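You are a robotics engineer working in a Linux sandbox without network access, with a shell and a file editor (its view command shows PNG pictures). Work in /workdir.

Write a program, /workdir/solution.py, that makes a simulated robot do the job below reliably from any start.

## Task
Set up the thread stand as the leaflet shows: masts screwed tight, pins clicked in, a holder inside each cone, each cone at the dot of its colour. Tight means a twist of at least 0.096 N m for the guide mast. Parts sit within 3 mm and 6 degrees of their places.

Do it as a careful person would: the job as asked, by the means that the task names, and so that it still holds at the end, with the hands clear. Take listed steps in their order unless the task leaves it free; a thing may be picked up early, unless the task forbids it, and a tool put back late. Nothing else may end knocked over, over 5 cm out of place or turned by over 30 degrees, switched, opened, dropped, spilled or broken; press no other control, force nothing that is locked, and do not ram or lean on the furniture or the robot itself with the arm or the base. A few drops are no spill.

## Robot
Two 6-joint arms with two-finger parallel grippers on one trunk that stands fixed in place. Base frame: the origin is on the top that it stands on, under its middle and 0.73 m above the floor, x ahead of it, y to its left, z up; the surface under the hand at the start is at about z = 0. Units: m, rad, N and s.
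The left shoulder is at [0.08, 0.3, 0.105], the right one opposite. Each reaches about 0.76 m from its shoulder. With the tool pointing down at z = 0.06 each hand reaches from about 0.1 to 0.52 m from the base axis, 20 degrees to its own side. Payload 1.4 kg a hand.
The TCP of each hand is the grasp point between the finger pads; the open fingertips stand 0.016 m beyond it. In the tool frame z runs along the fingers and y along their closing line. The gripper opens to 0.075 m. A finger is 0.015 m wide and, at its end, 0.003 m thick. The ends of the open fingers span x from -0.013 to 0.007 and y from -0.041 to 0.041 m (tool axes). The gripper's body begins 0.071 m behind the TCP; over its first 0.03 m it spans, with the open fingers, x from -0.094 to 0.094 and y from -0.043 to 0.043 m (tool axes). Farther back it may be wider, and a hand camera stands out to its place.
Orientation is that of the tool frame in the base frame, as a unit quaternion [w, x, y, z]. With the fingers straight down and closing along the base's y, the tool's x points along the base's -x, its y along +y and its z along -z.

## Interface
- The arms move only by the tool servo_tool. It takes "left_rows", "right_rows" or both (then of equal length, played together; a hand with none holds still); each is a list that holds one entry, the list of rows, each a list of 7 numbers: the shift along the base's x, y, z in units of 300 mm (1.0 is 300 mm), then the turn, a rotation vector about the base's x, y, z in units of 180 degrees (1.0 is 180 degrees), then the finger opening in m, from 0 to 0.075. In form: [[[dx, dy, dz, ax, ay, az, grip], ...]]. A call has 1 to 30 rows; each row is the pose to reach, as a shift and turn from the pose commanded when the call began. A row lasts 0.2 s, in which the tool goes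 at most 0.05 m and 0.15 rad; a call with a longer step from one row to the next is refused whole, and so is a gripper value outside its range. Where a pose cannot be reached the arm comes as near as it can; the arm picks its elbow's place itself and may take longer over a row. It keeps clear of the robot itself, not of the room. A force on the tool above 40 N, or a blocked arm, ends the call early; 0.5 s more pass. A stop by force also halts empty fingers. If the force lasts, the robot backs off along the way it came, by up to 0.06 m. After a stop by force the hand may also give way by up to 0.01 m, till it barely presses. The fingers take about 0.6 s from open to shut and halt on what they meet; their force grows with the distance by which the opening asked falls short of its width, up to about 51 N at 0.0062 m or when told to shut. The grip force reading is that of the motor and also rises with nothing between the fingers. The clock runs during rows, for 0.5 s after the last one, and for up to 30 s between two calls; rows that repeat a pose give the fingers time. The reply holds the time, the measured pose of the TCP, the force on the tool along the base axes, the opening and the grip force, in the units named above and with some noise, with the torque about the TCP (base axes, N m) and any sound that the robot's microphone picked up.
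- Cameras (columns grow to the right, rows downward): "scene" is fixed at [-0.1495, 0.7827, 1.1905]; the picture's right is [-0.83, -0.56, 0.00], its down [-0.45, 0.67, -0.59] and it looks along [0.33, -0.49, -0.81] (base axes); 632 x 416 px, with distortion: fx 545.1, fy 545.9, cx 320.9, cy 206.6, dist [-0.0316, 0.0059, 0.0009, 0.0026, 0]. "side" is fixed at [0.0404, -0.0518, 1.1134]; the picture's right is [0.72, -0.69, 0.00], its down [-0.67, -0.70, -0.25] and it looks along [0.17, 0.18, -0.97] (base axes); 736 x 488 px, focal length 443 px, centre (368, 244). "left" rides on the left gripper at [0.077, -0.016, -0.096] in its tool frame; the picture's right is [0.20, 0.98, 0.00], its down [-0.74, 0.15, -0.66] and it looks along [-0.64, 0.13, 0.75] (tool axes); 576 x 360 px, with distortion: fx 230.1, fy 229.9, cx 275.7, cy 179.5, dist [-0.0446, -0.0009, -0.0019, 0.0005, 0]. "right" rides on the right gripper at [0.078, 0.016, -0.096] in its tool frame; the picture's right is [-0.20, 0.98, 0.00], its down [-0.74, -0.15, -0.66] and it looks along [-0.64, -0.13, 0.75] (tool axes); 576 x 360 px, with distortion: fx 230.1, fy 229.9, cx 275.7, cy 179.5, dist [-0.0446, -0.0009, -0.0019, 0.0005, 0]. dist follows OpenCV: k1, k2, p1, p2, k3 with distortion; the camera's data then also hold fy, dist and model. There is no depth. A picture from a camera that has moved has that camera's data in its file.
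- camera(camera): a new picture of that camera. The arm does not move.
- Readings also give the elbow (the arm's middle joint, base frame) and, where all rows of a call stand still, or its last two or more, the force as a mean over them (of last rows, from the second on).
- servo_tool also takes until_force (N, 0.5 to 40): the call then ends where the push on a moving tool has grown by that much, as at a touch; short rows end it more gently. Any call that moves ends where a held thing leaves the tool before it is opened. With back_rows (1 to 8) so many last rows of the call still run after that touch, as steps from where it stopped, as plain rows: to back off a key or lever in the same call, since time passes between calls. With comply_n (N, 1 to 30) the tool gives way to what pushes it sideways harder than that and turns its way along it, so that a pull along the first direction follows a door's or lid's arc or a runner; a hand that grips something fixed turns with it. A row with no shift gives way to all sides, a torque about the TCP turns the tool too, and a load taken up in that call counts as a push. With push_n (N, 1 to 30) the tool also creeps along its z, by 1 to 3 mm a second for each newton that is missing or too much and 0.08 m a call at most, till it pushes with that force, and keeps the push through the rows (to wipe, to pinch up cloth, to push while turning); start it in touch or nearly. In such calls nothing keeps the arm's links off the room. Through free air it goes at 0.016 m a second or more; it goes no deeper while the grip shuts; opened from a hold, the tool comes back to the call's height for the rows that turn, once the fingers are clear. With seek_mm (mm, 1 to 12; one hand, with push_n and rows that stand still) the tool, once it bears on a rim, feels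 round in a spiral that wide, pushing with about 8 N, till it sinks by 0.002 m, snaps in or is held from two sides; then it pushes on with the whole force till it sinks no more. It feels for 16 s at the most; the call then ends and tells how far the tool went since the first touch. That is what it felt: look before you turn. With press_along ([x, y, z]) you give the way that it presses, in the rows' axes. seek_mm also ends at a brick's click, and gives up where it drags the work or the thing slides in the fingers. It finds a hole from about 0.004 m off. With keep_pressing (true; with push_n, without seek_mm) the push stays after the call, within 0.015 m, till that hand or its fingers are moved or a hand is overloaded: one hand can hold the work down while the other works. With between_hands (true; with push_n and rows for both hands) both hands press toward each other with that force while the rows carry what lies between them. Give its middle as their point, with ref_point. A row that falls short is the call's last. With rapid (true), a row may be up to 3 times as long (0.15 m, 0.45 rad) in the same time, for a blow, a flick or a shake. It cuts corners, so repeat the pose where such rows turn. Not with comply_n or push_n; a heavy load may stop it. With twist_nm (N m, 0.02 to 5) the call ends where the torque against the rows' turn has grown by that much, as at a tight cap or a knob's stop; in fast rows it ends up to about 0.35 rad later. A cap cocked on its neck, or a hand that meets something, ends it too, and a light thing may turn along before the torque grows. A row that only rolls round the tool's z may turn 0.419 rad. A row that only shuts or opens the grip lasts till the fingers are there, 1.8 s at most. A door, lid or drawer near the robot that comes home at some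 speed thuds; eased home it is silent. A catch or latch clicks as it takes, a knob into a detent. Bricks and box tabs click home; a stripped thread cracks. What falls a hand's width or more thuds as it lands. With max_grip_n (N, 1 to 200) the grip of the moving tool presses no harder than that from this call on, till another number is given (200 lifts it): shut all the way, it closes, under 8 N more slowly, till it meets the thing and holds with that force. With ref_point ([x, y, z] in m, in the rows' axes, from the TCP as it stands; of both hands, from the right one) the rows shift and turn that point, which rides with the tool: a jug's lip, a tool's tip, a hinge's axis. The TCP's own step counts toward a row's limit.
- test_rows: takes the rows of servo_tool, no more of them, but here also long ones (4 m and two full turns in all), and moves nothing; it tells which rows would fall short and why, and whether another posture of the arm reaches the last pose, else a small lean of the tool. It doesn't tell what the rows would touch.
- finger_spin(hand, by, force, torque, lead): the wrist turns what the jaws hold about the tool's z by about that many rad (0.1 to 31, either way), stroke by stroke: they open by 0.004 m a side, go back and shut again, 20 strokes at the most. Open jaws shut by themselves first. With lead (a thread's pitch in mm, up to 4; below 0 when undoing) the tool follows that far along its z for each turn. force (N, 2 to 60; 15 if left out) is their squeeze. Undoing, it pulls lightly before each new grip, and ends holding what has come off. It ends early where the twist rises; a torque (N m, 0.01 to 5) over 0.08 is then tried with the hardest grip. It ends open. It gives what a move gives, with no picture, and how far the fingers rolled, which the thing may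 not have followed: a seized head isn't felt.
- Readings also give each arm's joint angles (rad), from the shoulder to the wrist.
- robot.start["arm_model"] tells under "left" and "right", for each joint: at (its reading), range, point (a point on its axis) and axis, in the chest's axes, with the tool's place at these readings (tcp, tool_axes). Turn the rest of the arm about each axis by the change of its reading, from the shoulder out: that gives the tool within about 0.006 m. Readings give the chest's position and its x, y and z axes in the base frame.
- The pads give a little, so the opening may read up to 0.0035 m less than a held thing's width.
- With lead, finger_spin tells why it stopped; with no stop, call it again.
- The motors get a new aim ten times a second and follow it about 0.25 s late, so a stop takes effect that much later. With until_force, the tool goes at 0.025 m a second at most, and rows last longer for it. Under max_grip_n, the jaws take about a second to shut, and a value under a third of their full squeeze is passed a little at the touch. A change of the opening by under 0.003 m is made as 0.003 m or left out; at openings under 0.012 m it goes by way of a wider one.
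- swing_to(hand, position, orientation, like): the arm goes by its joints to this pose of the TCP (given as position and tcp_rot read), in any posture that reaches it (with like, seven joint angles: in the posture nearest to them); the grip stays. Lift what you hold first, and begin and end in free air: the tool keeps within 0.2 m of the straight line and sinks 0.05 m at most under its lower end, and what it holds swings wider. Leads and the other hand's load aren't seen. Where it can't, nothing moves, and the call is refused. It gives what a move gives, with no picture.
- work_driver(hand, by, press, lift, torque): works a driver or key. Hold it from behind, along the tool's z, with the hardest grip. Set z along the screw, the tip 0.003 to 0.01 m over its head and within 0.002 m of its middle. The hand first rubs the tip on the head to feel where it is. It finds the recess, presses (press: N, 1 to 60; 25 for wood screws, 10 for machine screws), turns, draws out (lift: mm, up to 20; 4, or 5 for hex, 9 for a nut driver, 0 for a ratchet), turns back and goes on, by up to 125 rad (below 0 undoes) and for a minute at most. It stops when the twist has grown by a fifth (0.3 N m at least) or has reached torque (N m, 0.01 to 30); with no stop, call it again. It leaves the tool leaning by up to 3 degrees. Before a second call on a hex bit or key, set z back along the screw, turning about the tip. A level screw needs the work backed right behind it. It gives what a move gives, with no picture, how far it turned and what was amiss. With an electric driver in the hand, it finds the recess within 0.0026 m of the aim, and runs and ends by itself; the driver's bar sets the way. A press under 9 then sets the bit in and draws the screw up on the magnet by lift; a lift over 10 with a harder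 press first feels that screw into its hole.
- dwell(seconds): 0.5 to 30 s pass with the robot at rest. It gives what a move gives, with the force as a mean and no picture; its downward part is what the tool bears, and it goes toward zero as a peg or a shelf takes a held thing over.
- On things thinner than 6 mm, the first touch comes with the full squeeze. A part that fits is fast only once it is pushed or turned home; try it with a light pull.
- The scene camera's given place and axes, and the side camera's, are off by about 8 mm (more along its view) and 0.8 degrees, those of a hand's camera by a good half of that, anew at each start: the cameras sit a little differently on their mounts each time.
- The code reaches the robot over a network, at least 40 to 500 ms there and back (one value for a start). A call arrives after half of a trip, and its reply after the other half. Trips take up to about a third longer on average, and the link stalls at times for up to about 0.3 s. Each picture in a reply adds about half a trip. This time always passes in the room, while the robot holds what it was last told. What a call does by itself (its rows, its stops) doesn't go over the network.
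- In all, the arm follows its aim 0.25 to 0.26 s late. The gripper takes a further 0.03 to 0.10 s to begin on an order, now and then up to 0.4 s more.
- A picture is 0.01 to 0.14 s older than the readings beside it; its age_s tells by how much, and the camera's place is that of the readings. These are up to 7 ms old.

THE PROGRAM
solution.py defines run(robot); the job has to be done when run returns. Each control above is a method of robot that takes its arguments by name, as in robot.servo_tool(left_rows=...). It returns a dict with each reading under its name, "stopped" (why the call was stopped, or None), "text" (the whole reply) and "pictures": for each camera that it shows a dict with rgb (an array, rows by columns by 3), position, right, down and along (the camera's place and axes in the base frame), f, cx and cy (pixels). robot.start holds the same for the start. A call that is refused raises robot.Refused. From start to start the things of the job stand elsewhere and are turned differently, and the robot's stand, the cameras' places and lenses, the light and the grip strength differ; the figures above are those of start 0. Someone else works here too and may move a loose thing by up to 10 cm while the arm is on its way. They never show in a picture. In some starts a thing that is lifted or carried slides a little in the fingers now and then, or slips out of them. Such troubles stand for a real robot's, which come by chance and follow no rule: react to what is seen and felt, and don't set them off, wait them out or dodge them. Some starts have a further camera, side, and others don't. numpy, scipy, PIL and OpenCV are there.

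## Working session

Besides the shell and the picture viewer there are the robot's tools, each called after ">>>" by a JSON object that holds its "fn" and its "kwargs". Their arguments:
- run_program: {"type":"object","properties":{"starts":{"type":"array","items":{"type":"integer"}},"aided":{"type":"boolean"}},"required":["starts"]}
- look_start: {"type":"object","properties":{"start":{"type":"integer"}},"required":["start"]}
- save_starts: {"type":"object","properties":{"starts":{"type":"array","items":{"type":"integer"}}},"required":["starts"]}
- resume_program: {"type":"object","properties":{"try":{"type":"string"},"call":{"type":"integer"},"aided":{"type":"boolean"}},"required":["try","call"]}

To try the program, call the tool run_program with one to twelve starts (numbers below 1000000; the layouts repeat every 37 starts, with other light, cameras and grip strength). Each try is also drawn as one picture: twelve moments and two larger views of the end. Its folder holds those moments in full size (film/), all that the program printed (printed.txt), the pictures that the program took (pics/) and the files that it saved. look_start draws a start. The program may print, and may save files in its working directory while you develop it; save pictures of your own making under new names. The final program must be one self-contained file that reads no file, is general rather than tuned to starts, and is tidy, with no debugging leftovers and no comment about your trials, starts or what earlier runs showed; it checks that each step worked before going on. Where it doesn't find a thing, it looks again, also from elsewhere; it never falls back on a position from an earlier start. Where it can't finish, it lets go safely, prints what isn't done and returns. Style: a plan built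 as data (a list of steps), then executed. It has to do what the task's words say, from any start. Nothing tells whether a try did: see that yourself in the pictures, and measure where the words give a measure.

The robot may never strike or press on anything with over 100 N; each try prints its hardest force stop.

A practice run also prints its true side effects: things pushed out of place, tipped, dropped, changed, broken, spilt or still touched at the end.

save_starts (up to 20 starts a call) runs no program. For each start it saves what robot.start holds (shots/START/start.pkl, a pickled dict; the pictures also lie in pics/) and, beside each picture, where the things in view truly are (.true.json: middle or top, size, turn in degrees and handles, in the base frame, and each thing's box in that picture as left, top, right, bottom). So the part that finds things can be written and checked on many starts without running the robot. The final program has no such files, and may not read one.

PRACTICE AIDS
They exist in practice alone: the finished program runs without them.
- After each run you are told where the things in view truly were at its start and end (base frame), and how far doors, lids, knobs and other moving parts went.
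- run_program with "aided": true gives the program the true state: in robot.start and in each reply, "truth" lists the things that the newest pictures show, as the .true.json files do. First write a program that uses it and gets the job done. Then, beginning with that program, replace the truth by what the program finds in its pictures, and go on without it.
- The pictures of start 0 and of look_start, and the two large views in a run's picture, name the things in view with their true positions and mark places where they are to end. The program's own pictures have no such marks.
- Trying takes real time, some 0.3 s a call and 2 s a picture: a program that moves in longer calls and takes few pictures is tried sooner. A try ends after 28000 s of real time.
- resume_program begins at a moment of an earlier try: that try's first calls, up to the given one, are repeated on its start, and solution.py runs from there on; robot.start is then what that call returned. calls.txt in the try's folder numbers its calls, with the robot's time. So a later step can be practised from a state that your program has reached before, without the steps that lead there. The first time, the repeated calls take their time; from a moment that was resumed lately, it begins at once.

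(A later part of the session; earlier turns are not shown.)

```bash
cd /workdir && ls -la src tmp | head -100 && wc -l src/*.py && cat build.sh
```

```text
src:
total 136
drwxr-xr-x 2 agent agent  4096 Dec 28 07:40 .
drwxr-xr-x 8 agent agent  4096 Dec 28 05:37 ..
-rw-r--r-- 1 agent agent  3652 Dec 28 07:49 a_head.py
-rw-r--r-- 1 agent agent  3796 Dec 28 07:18 b_kin.py
-rw-r--r-- 1 agent agent  6493 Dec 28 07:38 c_view.py
-rw-r--r-- 1 agent agent 22768 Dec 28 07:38 d_model.py
-rw-r--r-- 1 agent agent 16116 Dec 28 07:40 e_parts.py
-rw-r--r-- 1 agent agent 11149 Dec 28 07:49 f_plan.py
-rw-r--r-- 1 agent agent  8887 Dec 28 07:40 g_arm.py
-rw-r--r-- 1 agent agent  9432 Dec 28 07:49 h_grasp.py
-rw-r--r-- 1 agent agent  6804 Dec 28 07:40 i_look.py
-rw-r--r-- 1 agent agent  7049 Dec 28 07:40 j_stock.py
-rw-r--r-- 1 agent agent  8700 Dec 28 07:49 k_skills.py
-rw-r--r-- 1 agent agent  5313 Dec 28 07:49 l_job.py

tmp:
total 6492
drwxr-xr-x 3 agent agent    4096 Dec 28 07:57 .
drwxr-xr-x 8 agent agent    4096 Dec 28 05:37 ..
-rw-r--r-- 1 agent agent    1314 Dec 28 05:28 a1.py
-rw-r--r-- 1 agent agent    1146 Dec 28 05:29 a2.py
-rw-r--r-- 1 agent agent     241 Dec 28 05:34 a3.py
-rw-r--r-- 1 agent agent  143172 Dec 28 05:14 cal.pkl
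-rw-r--r-- 1 agent agent    1826 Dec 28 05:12 cal0.py
-rw-r--r-- 1 agent agent    4107 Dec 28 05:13 cal1.py
-rw-r--r-- 1 agent agent    1250 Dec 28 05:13 cal2.py
-rw-r--r-- 1 agent agent    2121 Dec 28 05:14 cal3.py
-rw-r--r-- 1 agent agent    2816 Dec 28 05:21 cal4.py
-rw-r--r-- 1 agent agent   73363 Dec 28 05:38 cal5.pkl
-rw-r--r-- 1 agent agent    1527 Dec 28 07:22 dev.py
-rw-r--r-- 1 agent agent    1893 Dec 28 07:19 dry.py
-rw-r--r-- 1 agent agent    3398 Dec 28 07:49 dry2.py
-rw-r--r-- 1 agent agent    2607 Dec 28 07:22 dv.py
-rw-r--r-- 1 agent agent    1141 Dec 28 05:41 e1.py
-rw-r--r-- 1 agent agent     902 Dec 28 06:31 e10.py
-rw-r--r-- 1 agent agent    1048 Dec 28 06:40 e11.py
-rw-r--r-- 1 agent agent    1185 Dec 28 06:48 e12.py
-rw-r--r-- 1 agent agent     640 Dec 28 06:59 e13.py
-rw-r--r-- 1 agent agent    1424 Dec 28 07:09 e14.py
-rw-r--r-- 1 agent agent     612 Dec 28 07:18 e15.py
-rw-r--r-- 1 agent agent    1129 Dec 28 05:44 e2.py
-rw-r--r-- 1 agent agent     684 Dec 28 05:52 e3.py
-rw-r--r-- 1 agent agent     984 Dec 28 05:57 e4.py
-rw-r--r-- 1 agent agent     999 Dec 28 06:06 e5.py
-rw-r--r-- 1 agent agent     766 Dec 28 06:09 e6.py
-rw-r--r-- 1 agent agent     434 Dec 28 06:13 e7.py
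-rw-r--r-- 1 agent agent     644 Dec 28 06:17 e8.py
-rw-r--r-- 1 agent agent    1015 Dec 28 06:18 e9.py
-rw-r--r-- 1 agent agent   10864 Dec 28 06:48 exp_head.py
-rw-r--r-- 1 agent agent    1611 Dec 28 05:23 fr.py
-rw-r--r-- 1 agent agent    2318 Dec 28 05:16 g1.py
-rw-r--r-- 1 agent agent    1485 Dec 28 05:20 g2.py
-rw-r--r-- 1 agent agent     989 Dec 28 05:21 g3.py
-rw-r--r-- 1 agent agent    4278 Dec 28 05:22 g4.py
-rw-r--r-- 1 agent agent   10897 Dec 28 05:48 k.pkl
-rw-r--r-- 1 agent agent    1953 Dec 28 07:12 k1.py
-rw-r--r-- 1 agent agent    1520 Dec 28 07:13 k2.py
-rw-r--r-- 1 agent agent     789 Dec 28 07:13 k3.py
-rw-r--r-- 1 agent agent    1243 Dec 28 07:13 k4.py
-rw-r--r-- 1 agent agent    1375 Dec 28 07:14 k5.py
-rw-r--r-- 1 agent agent     740 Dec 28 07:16 k6.py
-rw-r--r-- 1 agent agent    4185 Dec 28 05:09 kin.py
-rw-r--r-- 1 agent agent     889 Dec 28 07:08 lay.py
-rw-r--r-- 1 agent agent  110159 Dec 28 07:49 lib.py
-rw-r--r-- 1 agent agent  681337 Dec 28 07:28 m.png
-rw-r--r-- 1 agent agent  728379 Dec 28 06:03 m1.png
-rw-r--r-- 1 agent agent     642 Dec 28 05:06 mont.py
-rw-r--r-- 1 agent agent     387 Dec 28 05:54 o1.py
-rw-r--r-- 1 agent agent    1629 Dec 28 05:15 ortho.py
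-rw-r--r-- 1 agent agent     316 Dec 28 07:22 p0.py
-rw-r--r-- 1 agent agent    1019 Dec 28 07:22 p1.py
-rw-r--r-- 1 agent agent    1014 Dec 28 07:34 p10.py
-rw-r--r-- 1 agent agent     890 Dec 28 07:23 p2.py
-rw-r--r-- 1 agent agent     401 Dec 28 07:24 p3.py
-rw-r--r-- 1 agent agent    2494 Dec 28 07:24 p4.py
drwxr-xr-x 2 agent agent    4096 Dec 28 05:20 p5
-rw-r--r-- 1 agent agent    1365 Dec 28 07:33 p5.py
-rw-r--r-- 1 agent agent     799 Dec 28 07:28 p6.py
-rw-r--r-- 1 agent agent     803 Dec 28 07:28 p7.py
-rw-r--r-- 1 agent agent    1535 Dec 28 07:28 p8.py
-rw-r--r-- 1 agent agent     413 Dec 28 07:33 p9.py
-rwxr-xr-x 1 agent agent     327 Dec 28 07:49 par.sh
-rw-r--r-- 1 agent agent     955 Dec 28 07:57 pl.py
-rw-r--r-- 1 agent agent    1228 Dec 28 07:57 pl2.py
-rw-r--r-- 1 agent agent 1525286 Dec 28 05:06 s0_scene.png
-rw-r--r-- 1 agent agent 2645970 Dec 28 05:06 s0_side.png
-rw-r--r-- 1 agent agent   41273 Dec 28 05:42 s_cal.pkl
-rw-r--r-- 1 agent agent   41372 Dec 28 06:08 s_cal2.pkl
-rw-r--r-- 1 agent agent   41622 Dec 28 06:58 s_cone.pkl
-rw-r--r-- 1 agent agent   41696 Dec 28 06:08 s_mast.pkl
-rw-r--r-- 1 agent agent   41748 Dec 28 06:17 s_mast2.pkl
-rw-r--r-- 1 agent agent   42036 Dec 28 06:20 s_mast3.pkl
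-rw-r--r-- 1 agent agent   41629 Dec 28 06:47 s_pins.pkl
-rw-r--r-- 1 agent agent   41503 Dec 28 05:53 s_seek.pkl
-rw-r--r-- 1 agent agent   42073 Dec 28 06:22 s_spin.pkl
-rw-r--r-- 1 agent agent     330 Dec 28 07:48 short.py
-rw-r--r-- 1 agent agent    1406 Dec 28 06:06 t1.py
-rw-r--r-- 1 agent agent    1081 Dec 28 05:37 t2.py
   117 src/a_head.py
    87 src/b_kin.py
   130 src/c_view.py
   472 src/d_model.py
   348 src/e_parts.py
   225 src/f_plan.py
   177 src/g_arm.py
   164 src/h_grasp.py
   136 src/i_look.py
   136 src/j_stock.py
   179 src/k_skills.py
   128 src/l_job.py
  2299 total
#!/bin/bash
# usage: build.sh [extra dev file]
cd /workdir; cat src/[a-z]_*.py > tmp/lib.py; cat tmp/lib.py "$@" | sed -e :a -e '/^\n*$/{$d;N;ba' -e '}' > solution.py
```

```bash
cd /workdir && cat src/a_head.py src/b_kin.py src/c_view.py
```

```text
"""Sets up the thread stand: masts, pins, holders, cones and guide bar.

The arms' own readings are a few degrees off, so every picture of a hand's camera is
matched against the base plate, the grid of the mat and the hand's fingertips, and a
filter learns from that where the hands truly are. The parts are found in the same
pictures. The job is a list of steps; each is checked before the next one begins.
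Units: m, rad, N.
"""
import copy
import functools
import itertools
from dataclasses import dataclass

import cv2
import numpy as np
from scipy.sparse.csgraph import dijkstra
from scipy.spatial.transform import Rotation

HANDS = {"left": 1, "right": -1}
X, Y, Z = np.eye(3)
MM = 0.001


class Trouble(Exception):
    """An attempt did not work out; the step may be tried again."""


# ---------------------------------------------------------------- geometry

def unit(v):
    return v / np.maximum(np.linalg.norm(v, axis=-1, keepdims=True), 1e-12)


def length(v):
    return np.linalg.norm(v, axis=-1)


def dot(a, b):
    return np.sum(a * b, axis=-1)


def frame(position=(0, 0, 0), rotation=np.eye(3)):
    """A 4 x 4 pose, or a stack of them."""
    position, rotation = np.asarray(position, float), np.asarray(rotation, float)
    pose = np.zeros(np.broadcast_shapes(position.shape[:-1], rotation.shape[:-2]) + (4, 4))
    pose[..., :3, :3], pose[..., :3, 3], pose[..., 3, 3] = rotation, position, 1
    return pose


def turn(axis, angle):
    """The pose turned by angle about the coordinate axis 0, 1 or 2."""
    pose = frame(np.zeros(np.shape(angle) + (3,)))
    i, j = (axis + 1) % 3, (axis + 2) % 3
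    pose[..., i, i] = pose[..., j, j] = np.cos(angle)
    pose[..., j, i] = np.sin(angle)
    pose[..., i, j] = -pose[..., j, i]
    return pose


def inverse(pose):
    back = np.swapaxes(pose[..., :3, :3], -1, -2)
    return frame(-(back @ pose[..., :3, 3:])[..., 0], back)


def carry(pose, points):
    """Points given in the pose's own axes, in the outer frame."""
    return np.asarray(points, float) @ np.swapaxes(pose[..., :3, :3], -1, -2) + (
        pose[..., :3, 3] if np.ndim(points) == 1 else pose[..., None, :3, 3])


def twist(start, end):
    """The shift and the rotation vector that lead from one pose to another."""
    spin = Rotation.from_matrix(end[..., :3, :3] @ np.swapaxes(start[..., :3, :3], -1, -2))
    return np.concatenate([end[..., :3, 3] - start[..., :3, 3], spin.as_rotvec()], -1)


def nudge(pose, step):
    """The pose shifted by step[:3] and turned about its own origin by step[3:]."""
    step = np.asarray(step, float)
    return frame(pose[..., :3, 3] + step[..., :3],
                 Rotation.from_rotvec(step[..., 3:]).as_matrix() @ pose[..., :3, :3])


def moved(pose, shift):
    return frame(pose[..., :3, 3] + shift, pose[..., :3, :3])


def axis_frame(foot, axis):
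    """A pose at foot with its z along axis."""
    axis = unit(np.asarray(axis, float))
    side = unit(np.cross(np.where(abs(axis[..., 2:]) > 0.7, Y, Z), axis))
    return frame(foot, np.stack([side, np.cross(axis, side), axis], -1))


def angle_between(a, b):
    return np.arctan2(length(np.cross(a, b)), dot(a, b))


def lattice(*axes):
    """All combinations of the given values, one to a row."""
    return np.stack(np.meshgrid(*axes, indexing="ij"), -1).reshape(-1, len(axes))


def span(reach, step):
    """Values from -reach to reach, zero among them."""
    count = int(round(reach / step))
    return np.arange(-count, count + 1) * step


def radial(angle):
    return np.stack([np.cos(angle), np.sin(angle), 0 * angle], -1)


def circle(count):
    return radial(np.arange(count) * 2 * np.pi / count)


# ---------------------------------------------------------------- kinematics
# Joints, the same for both arms: yaw, shoulder, elbow, wrist pitch, wrist tilt, roll.

UPPER_ARM, FOREARM, WRIST = 0.264, np.array([0.245, 0, 0.06]), 0.074
SHOULDER_OUT = 0.02
FLANGE = turn(1, np.pi) @ frame([0.044, 0, 0.1662])
LOWEST = np.array([-2.5, -1.53, 0.035, -1.536, -1.53, -2.059])
HIGHEST = np.array([2.5, 2.05, 3.05, 1.536, 1.53, 2.059])
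JOINT_AXES = (2, 1, 1, 1, 0, 2)


def arm_root(hand):
    return np.array([0.06, 0.3 * HANDS[hand], 0.105])


def links(hand, q):
    """The frames behind the six joints and the tool's frame, for a stack of postures."""
    q = np.asarray(q, float) - [0, 0, np.pi / 2, np.pi / 2, 0, 0]
    steps = (arm_root(hand), X * SHOULDER_OUT, Z * UPPER_ARM, FOREARM, -Z * WRIST, 0 * Z)
    pose, frames = np.eye(4), []
    for joint, (step, axis) in enumerate(zip(steps, JOINT_AXES)):
        link = turn(axis, q[..., joint])
        link[..., :3, 3] = step
        pose = pose @ link
        frames.append(pose)
    return np.stack(frames + [pose @ FLANGE], -3)


def forward(hand, q):
    return links(hand, q)[..., 6, :, :]


def posture(hand, tool):
    """The elbow-up joint angles for tool poses; NaN where they are too far away."""
    flange = tool @ inverse(FLANGE)
    wrist = flange[..., :3, 3] - arm_root(hand)
    yaw = np.arctan2(wrist[..., 1], wrist[..., 0])
    m = turn(2, -yaw) @ flange
    tilt = -np.arcsin(np.clip(m[..., 1, 2], -1, 1))
    pitch = np.arctan2(m[..., 0, 2], m[..., 2, 2])
    roll = np.arctan2(m[..., 1, 0], m[..., 1, 1])
    out = length(wrist[..., :2]) - SHOULDER_OUT + WRIST * np.sin(pitch)
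    up = wrist[..., 2] + WRIST * np.cos(pitch)
    fore = length(FOREARM)
    with np.errstate(invalid="ignore"):
        bend = np.arccos((out ** 2 + up ** 2 - UPPER_ARM ** 2 - fore ** 2) / (2 * UPPER_ARM * fore))
    shoulder = np.arctan2(out, up) - np.arctan2(fore * np.sin(bend), UPPER_ARM + fore * np.cos(bend))
    elbow = bend + np.arctan2(FOREARM[2], FOREARM[0])
    return np.stack([yaw, shoulder, elbow, pitch + np.pi - shoulder - elbow, tilt, roll], -1)


def joint_room(q):
    """How far postures are from the nearest joint limit, a stretched elbow counting as one."""
    room = np.minimum(q - LOWEST - [0, 0, 0.5, 0, 0, 0], HIGHEST - q).min(-1)
    return np.nan_to_num(room, nan=-1)


def joint_twists(frames, point):
    """Shift of point and turn per radian of each joint: 6 x 6, a joint to a column."""
    axes = np.stack([frames[..., j, :3, axis] for j, axis in enumerate(JOINT_AXES)], -2)
    shifts = np.cross(axes, point[..., None, :] - frames[..., :6, :3, 3])
    return np.swapaxes(np.concatenate([shifts, axes], -1), -1, -2)


def weight_torques(hand, q, load):
    """The torque of the arm's weight, and of load kg in the hand, about each joint."""
    frames = links(hand, q)
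    at = frames[..., :3, 3]
    masses = ((1, (at[..., 1, :] + at[..., 2, :]) / 2, 1.2), (2, (at[..., 2, :] + at[..., 3, :]) / 2, 1.0),
              (3, (at[..., 3, :] + at[..., 4, :]) / 2, 0.45), (4, at[..., 4, :], 0.4),
              (5, at[..., 4, :] + 0.07 * frames[..., 6, :3, 2], 0.7), (5, at[..., 6, :], load))
    return sum(-9.81 * mass * joint_twists(frames, middle)[..., 2, :] * (np.arange(6) <= link)
               for link, middle, mass in masses)


def read_pose(reply, hand):
    w, *xyz = reply[hand + "_tcp_rot"]
    return frame(reply[hand + "_position"], Rotation.from_quat([*xyz, w]).as_matrix())


def leaning_tool(hand, position, lean=0.0, yaw=0.0):
    """The tool pointing down, leant outward from the arm's root and rolled by yaw."""
    away = np.asarray(position) - arm_root(hand)
    spin = turn(2, np.arctan2(away[1], away[0])) @ turn(1, -lean) @ turn(2, yaw) @ turn(1, np.pi)
    return moved(spin, position)


# ---------------------------------------------------------------- pictures

def chroma(log_rgb):
    """A colour without its brightness, as a complex number: its angle is the hue."""
    return log_rgb @ np.exp(2j * np.pi * np.arange(3) / 3)


class View:
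    """One picture with its lens and the pose of its camera.

    depth tells for each pixel how far the sight is free of the things that are known.
    """

    def __init__(self, picture):
        self.raw = np.asarray(picture["rgb"])[..., :3].astype(np.float32)
        self.focal = np.array([picture["f"], picture.get("fy", picture["f"])])
        self.centre = np.array([picture["cx"], picture["cy"]])
        self.dist = np.array(picture.get("dist", np.zeros(5)), float)
        u, _, v = np.linalg.svd(np.array([picture["right"], picture["down"], picture["along"]]).T)
        self.pose = frame(picture["position"], u @ v)
        self.depth = np.zeros(self.raw.shape[:2], np.float32)
        self.depth[3:-3, 3:-3] = 9
        self.balance(np.percentile(self.raw[::4, ::4].reshape(-1, 3), 95, axis=0))

    def balance(self, white):
        """Scale the colours so that white becomes 1."""
        self.rgb = (self.raw + 2) / (np.asarray(white, np.float32) + 2)
        self.light, self.log_rgb = np.log(self.rgb.mean(2)), np.log(self.rgb)
        self.tint = np.stack([chroma(self.log_rgb).real, chroma(self.log_rgb).imag], -1).astype(np.float32)
        self.likenesses = {}
        self.whiteness = cv2.GaussianBlur(self.rgb.min(2), (0, 0), 0.6)

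    @property
    def eye(self):
        return self.pose[:3, 3]

    def project(self, points):
        """Pixels of points; far outside the picture for what the lens does not take in."""
        local = (points - self.eye) @ self.pose[:3, :3]
        depth = np.maximum(local[..., 2], 1e-3)
        x, y = np.clip(local[..., 0] / depth, -2, 2), np.clip(local[..., 1] / depth, -1.5, 1.5)
        k1, k2, p1, p2, k3 = self.dist
        r2 = x * x + y * y
        radial = 1 + np.minimum(r2, 3) * (k1 + np.minimum(r2, 3) * (k2 + np.minimum(r2, 3) * k3))
        bent = np.stack([x * radial + 2 * p1 * x * y + p2 * (r2 + 2 * x * x),
                         y * radial + 2 * p2 * x * y + p1 * (r2 + 2 * y * y)], -1)
        return bent * self.focal + self.centre

    def rays(self, pixels):
        flat = ((np.asarray(pixels, float) - self.centre) / self.focal).reshape(-1, 1, 2)
        flat = cv2.undistortPoints(flat, np.eye(3), self.dist)[:, 0]
        return unit(np.c_[flat, np.ones(len(flat))] @ self.pose[:3, :3].T)

    def on_level(self, pixels, z):
        """Where the rays of pixels meet the level z."""
        rays = self.rays(pixels)
        return self.eye + rays * ((z - self.eye[2]) / np.minimum(rays[:, 2:], -0.02))

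    def gradient(self, points, normals):
        """Pixels that each point moves along its normal in the picture, per metre in space."""
        return np.stack([dot(self.project(points + 1e-5 * step) - self.project(points - 1e-5 * step), normals)
                         for step in (X, Y, Z)], -1) / 2e-5

    def across(self, points, along, toward):
        """Pixels of points on lines, and the lines' normals in the picture on the side of toward."""
        pixels = self.project(points)
        tangents = unit(self.project(points + 1e-4 * along) - pixels)
        normals = tangents[..., ::-1] * [-1, 1]
        side = np.sign(dot(self.project(points + 1e-4 * toward) - pixels, normals))
        return pixels, normals * side[..., None]

    def sees(self, points):
        return sample(self.depth, self.project(points), cv2.INTER_NEAREST) > length(points - self.eye)

    def hide_hull(self, corners, grow):
        """Leave out the pixels of a convex body close to the camera."""
        hull = cv2.convexHull(np.round(self.project(corners)).astype(np.int32))
        cv2.fillConvexPoly(self.depth, hull, 0)
        cv2.polylines(self.depth, [hull], True, 0, 2 * grow + 1)

    def hide_behind(self, spheres):
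        """Leave out what lies behind these spheres."""
        ahead = (spheres[:, :3] - self.eye) @ self.pose[:3, 2]
        spheres, ahead = spheres[ahead > 2 * spheres[:, 3]], ahead[ahead > 2 * spheres[:, 3]]
        ends, depth = length(spheres[:, :3] - self.eye) + 2 * spheres[:, 3], np.full_like(self.depth, 9)
        pixels, sizes = self.project(spheres[:, :3]), self.focal[0] * spheres[:, 3] / ahead
        for i in np.argsort(-ends):
            cv2.circle(depth, np.round(pixels[i]).astype(int).tolist(), int(sizes[i]), ends[i], -1)
        self.depth = np.minimum(self.depth, depth)


def sample(image, pixels, how=cv2.INTER_LINEAR):
    """The image at any array of pixels, interpolated; zero outside it."""
    pixels = np.asarray(pixels, np.float32)
    count, width = pixels.size // 2, 1024
    rows = np.zeros(((count // width + 1) * width, 2), np.float32)
    rows[:count] = pixels.reshape(-1, 2)
    values = cv2.remap(image, rows.reshape(-1, width, 2), None, how)
    return values.reshape((-1,) + image.shape[2:])[:count].reshape(pixels.shape[:-1] + image.shape[2:])


def profiles(image, pixels, normals, reach, smear=0.0):
    """The image along each normal in quarter pixels, averaged sideways by smear pixels."""
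    steps = span(reach, 0.25)[:, None, None] * normals[:, None, None]
    sideways = span(smear, 1.5)[:, None] * (normals[:, ::-1] * [-1, 1])[:, None, None]
    return sample(image, pixels[:, None, None] + steps + sideways).mean(2)


def peaks(response):
    """The offset in pixels and the height of the strongest peak in each profile."""
    offsets = (np.arange(response.shape[1]) - response.shape[1] // 2) * 0.25
    best, height = response.argmax(1), response.max(1)
    weight = np.clip(response - 0.5 * height[:, None], 0, None) * (abs(offsets - offsets[best, None]) < 2)
    inside = (best > 0) & (best < len(offsets) - 1)
    return weight @ offsets / (weight.sum(1) + 1e-9), height * inside


def find_edges(image, pixels, normals, reach):
    """The steps from bright to dark along the normals: offsets and heights."""
    values = profiles(image, pixels, normals, reach + 0.5)
    return peaks(values[:, :-4] - values[:, 4:])


def find_ridges(image, pixels, normals, reach):
    """The thin bright lines across the normals: offsets and heights."""
    values = profiles(image, pixels, normals, reach + 2, smear=3)
    before, middle, after = values[:, :-16], values[:, 8:-8], values[:, 16:]
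    return peaks(middle - (before + after) / 2 - abs(before - after) / 4)
```

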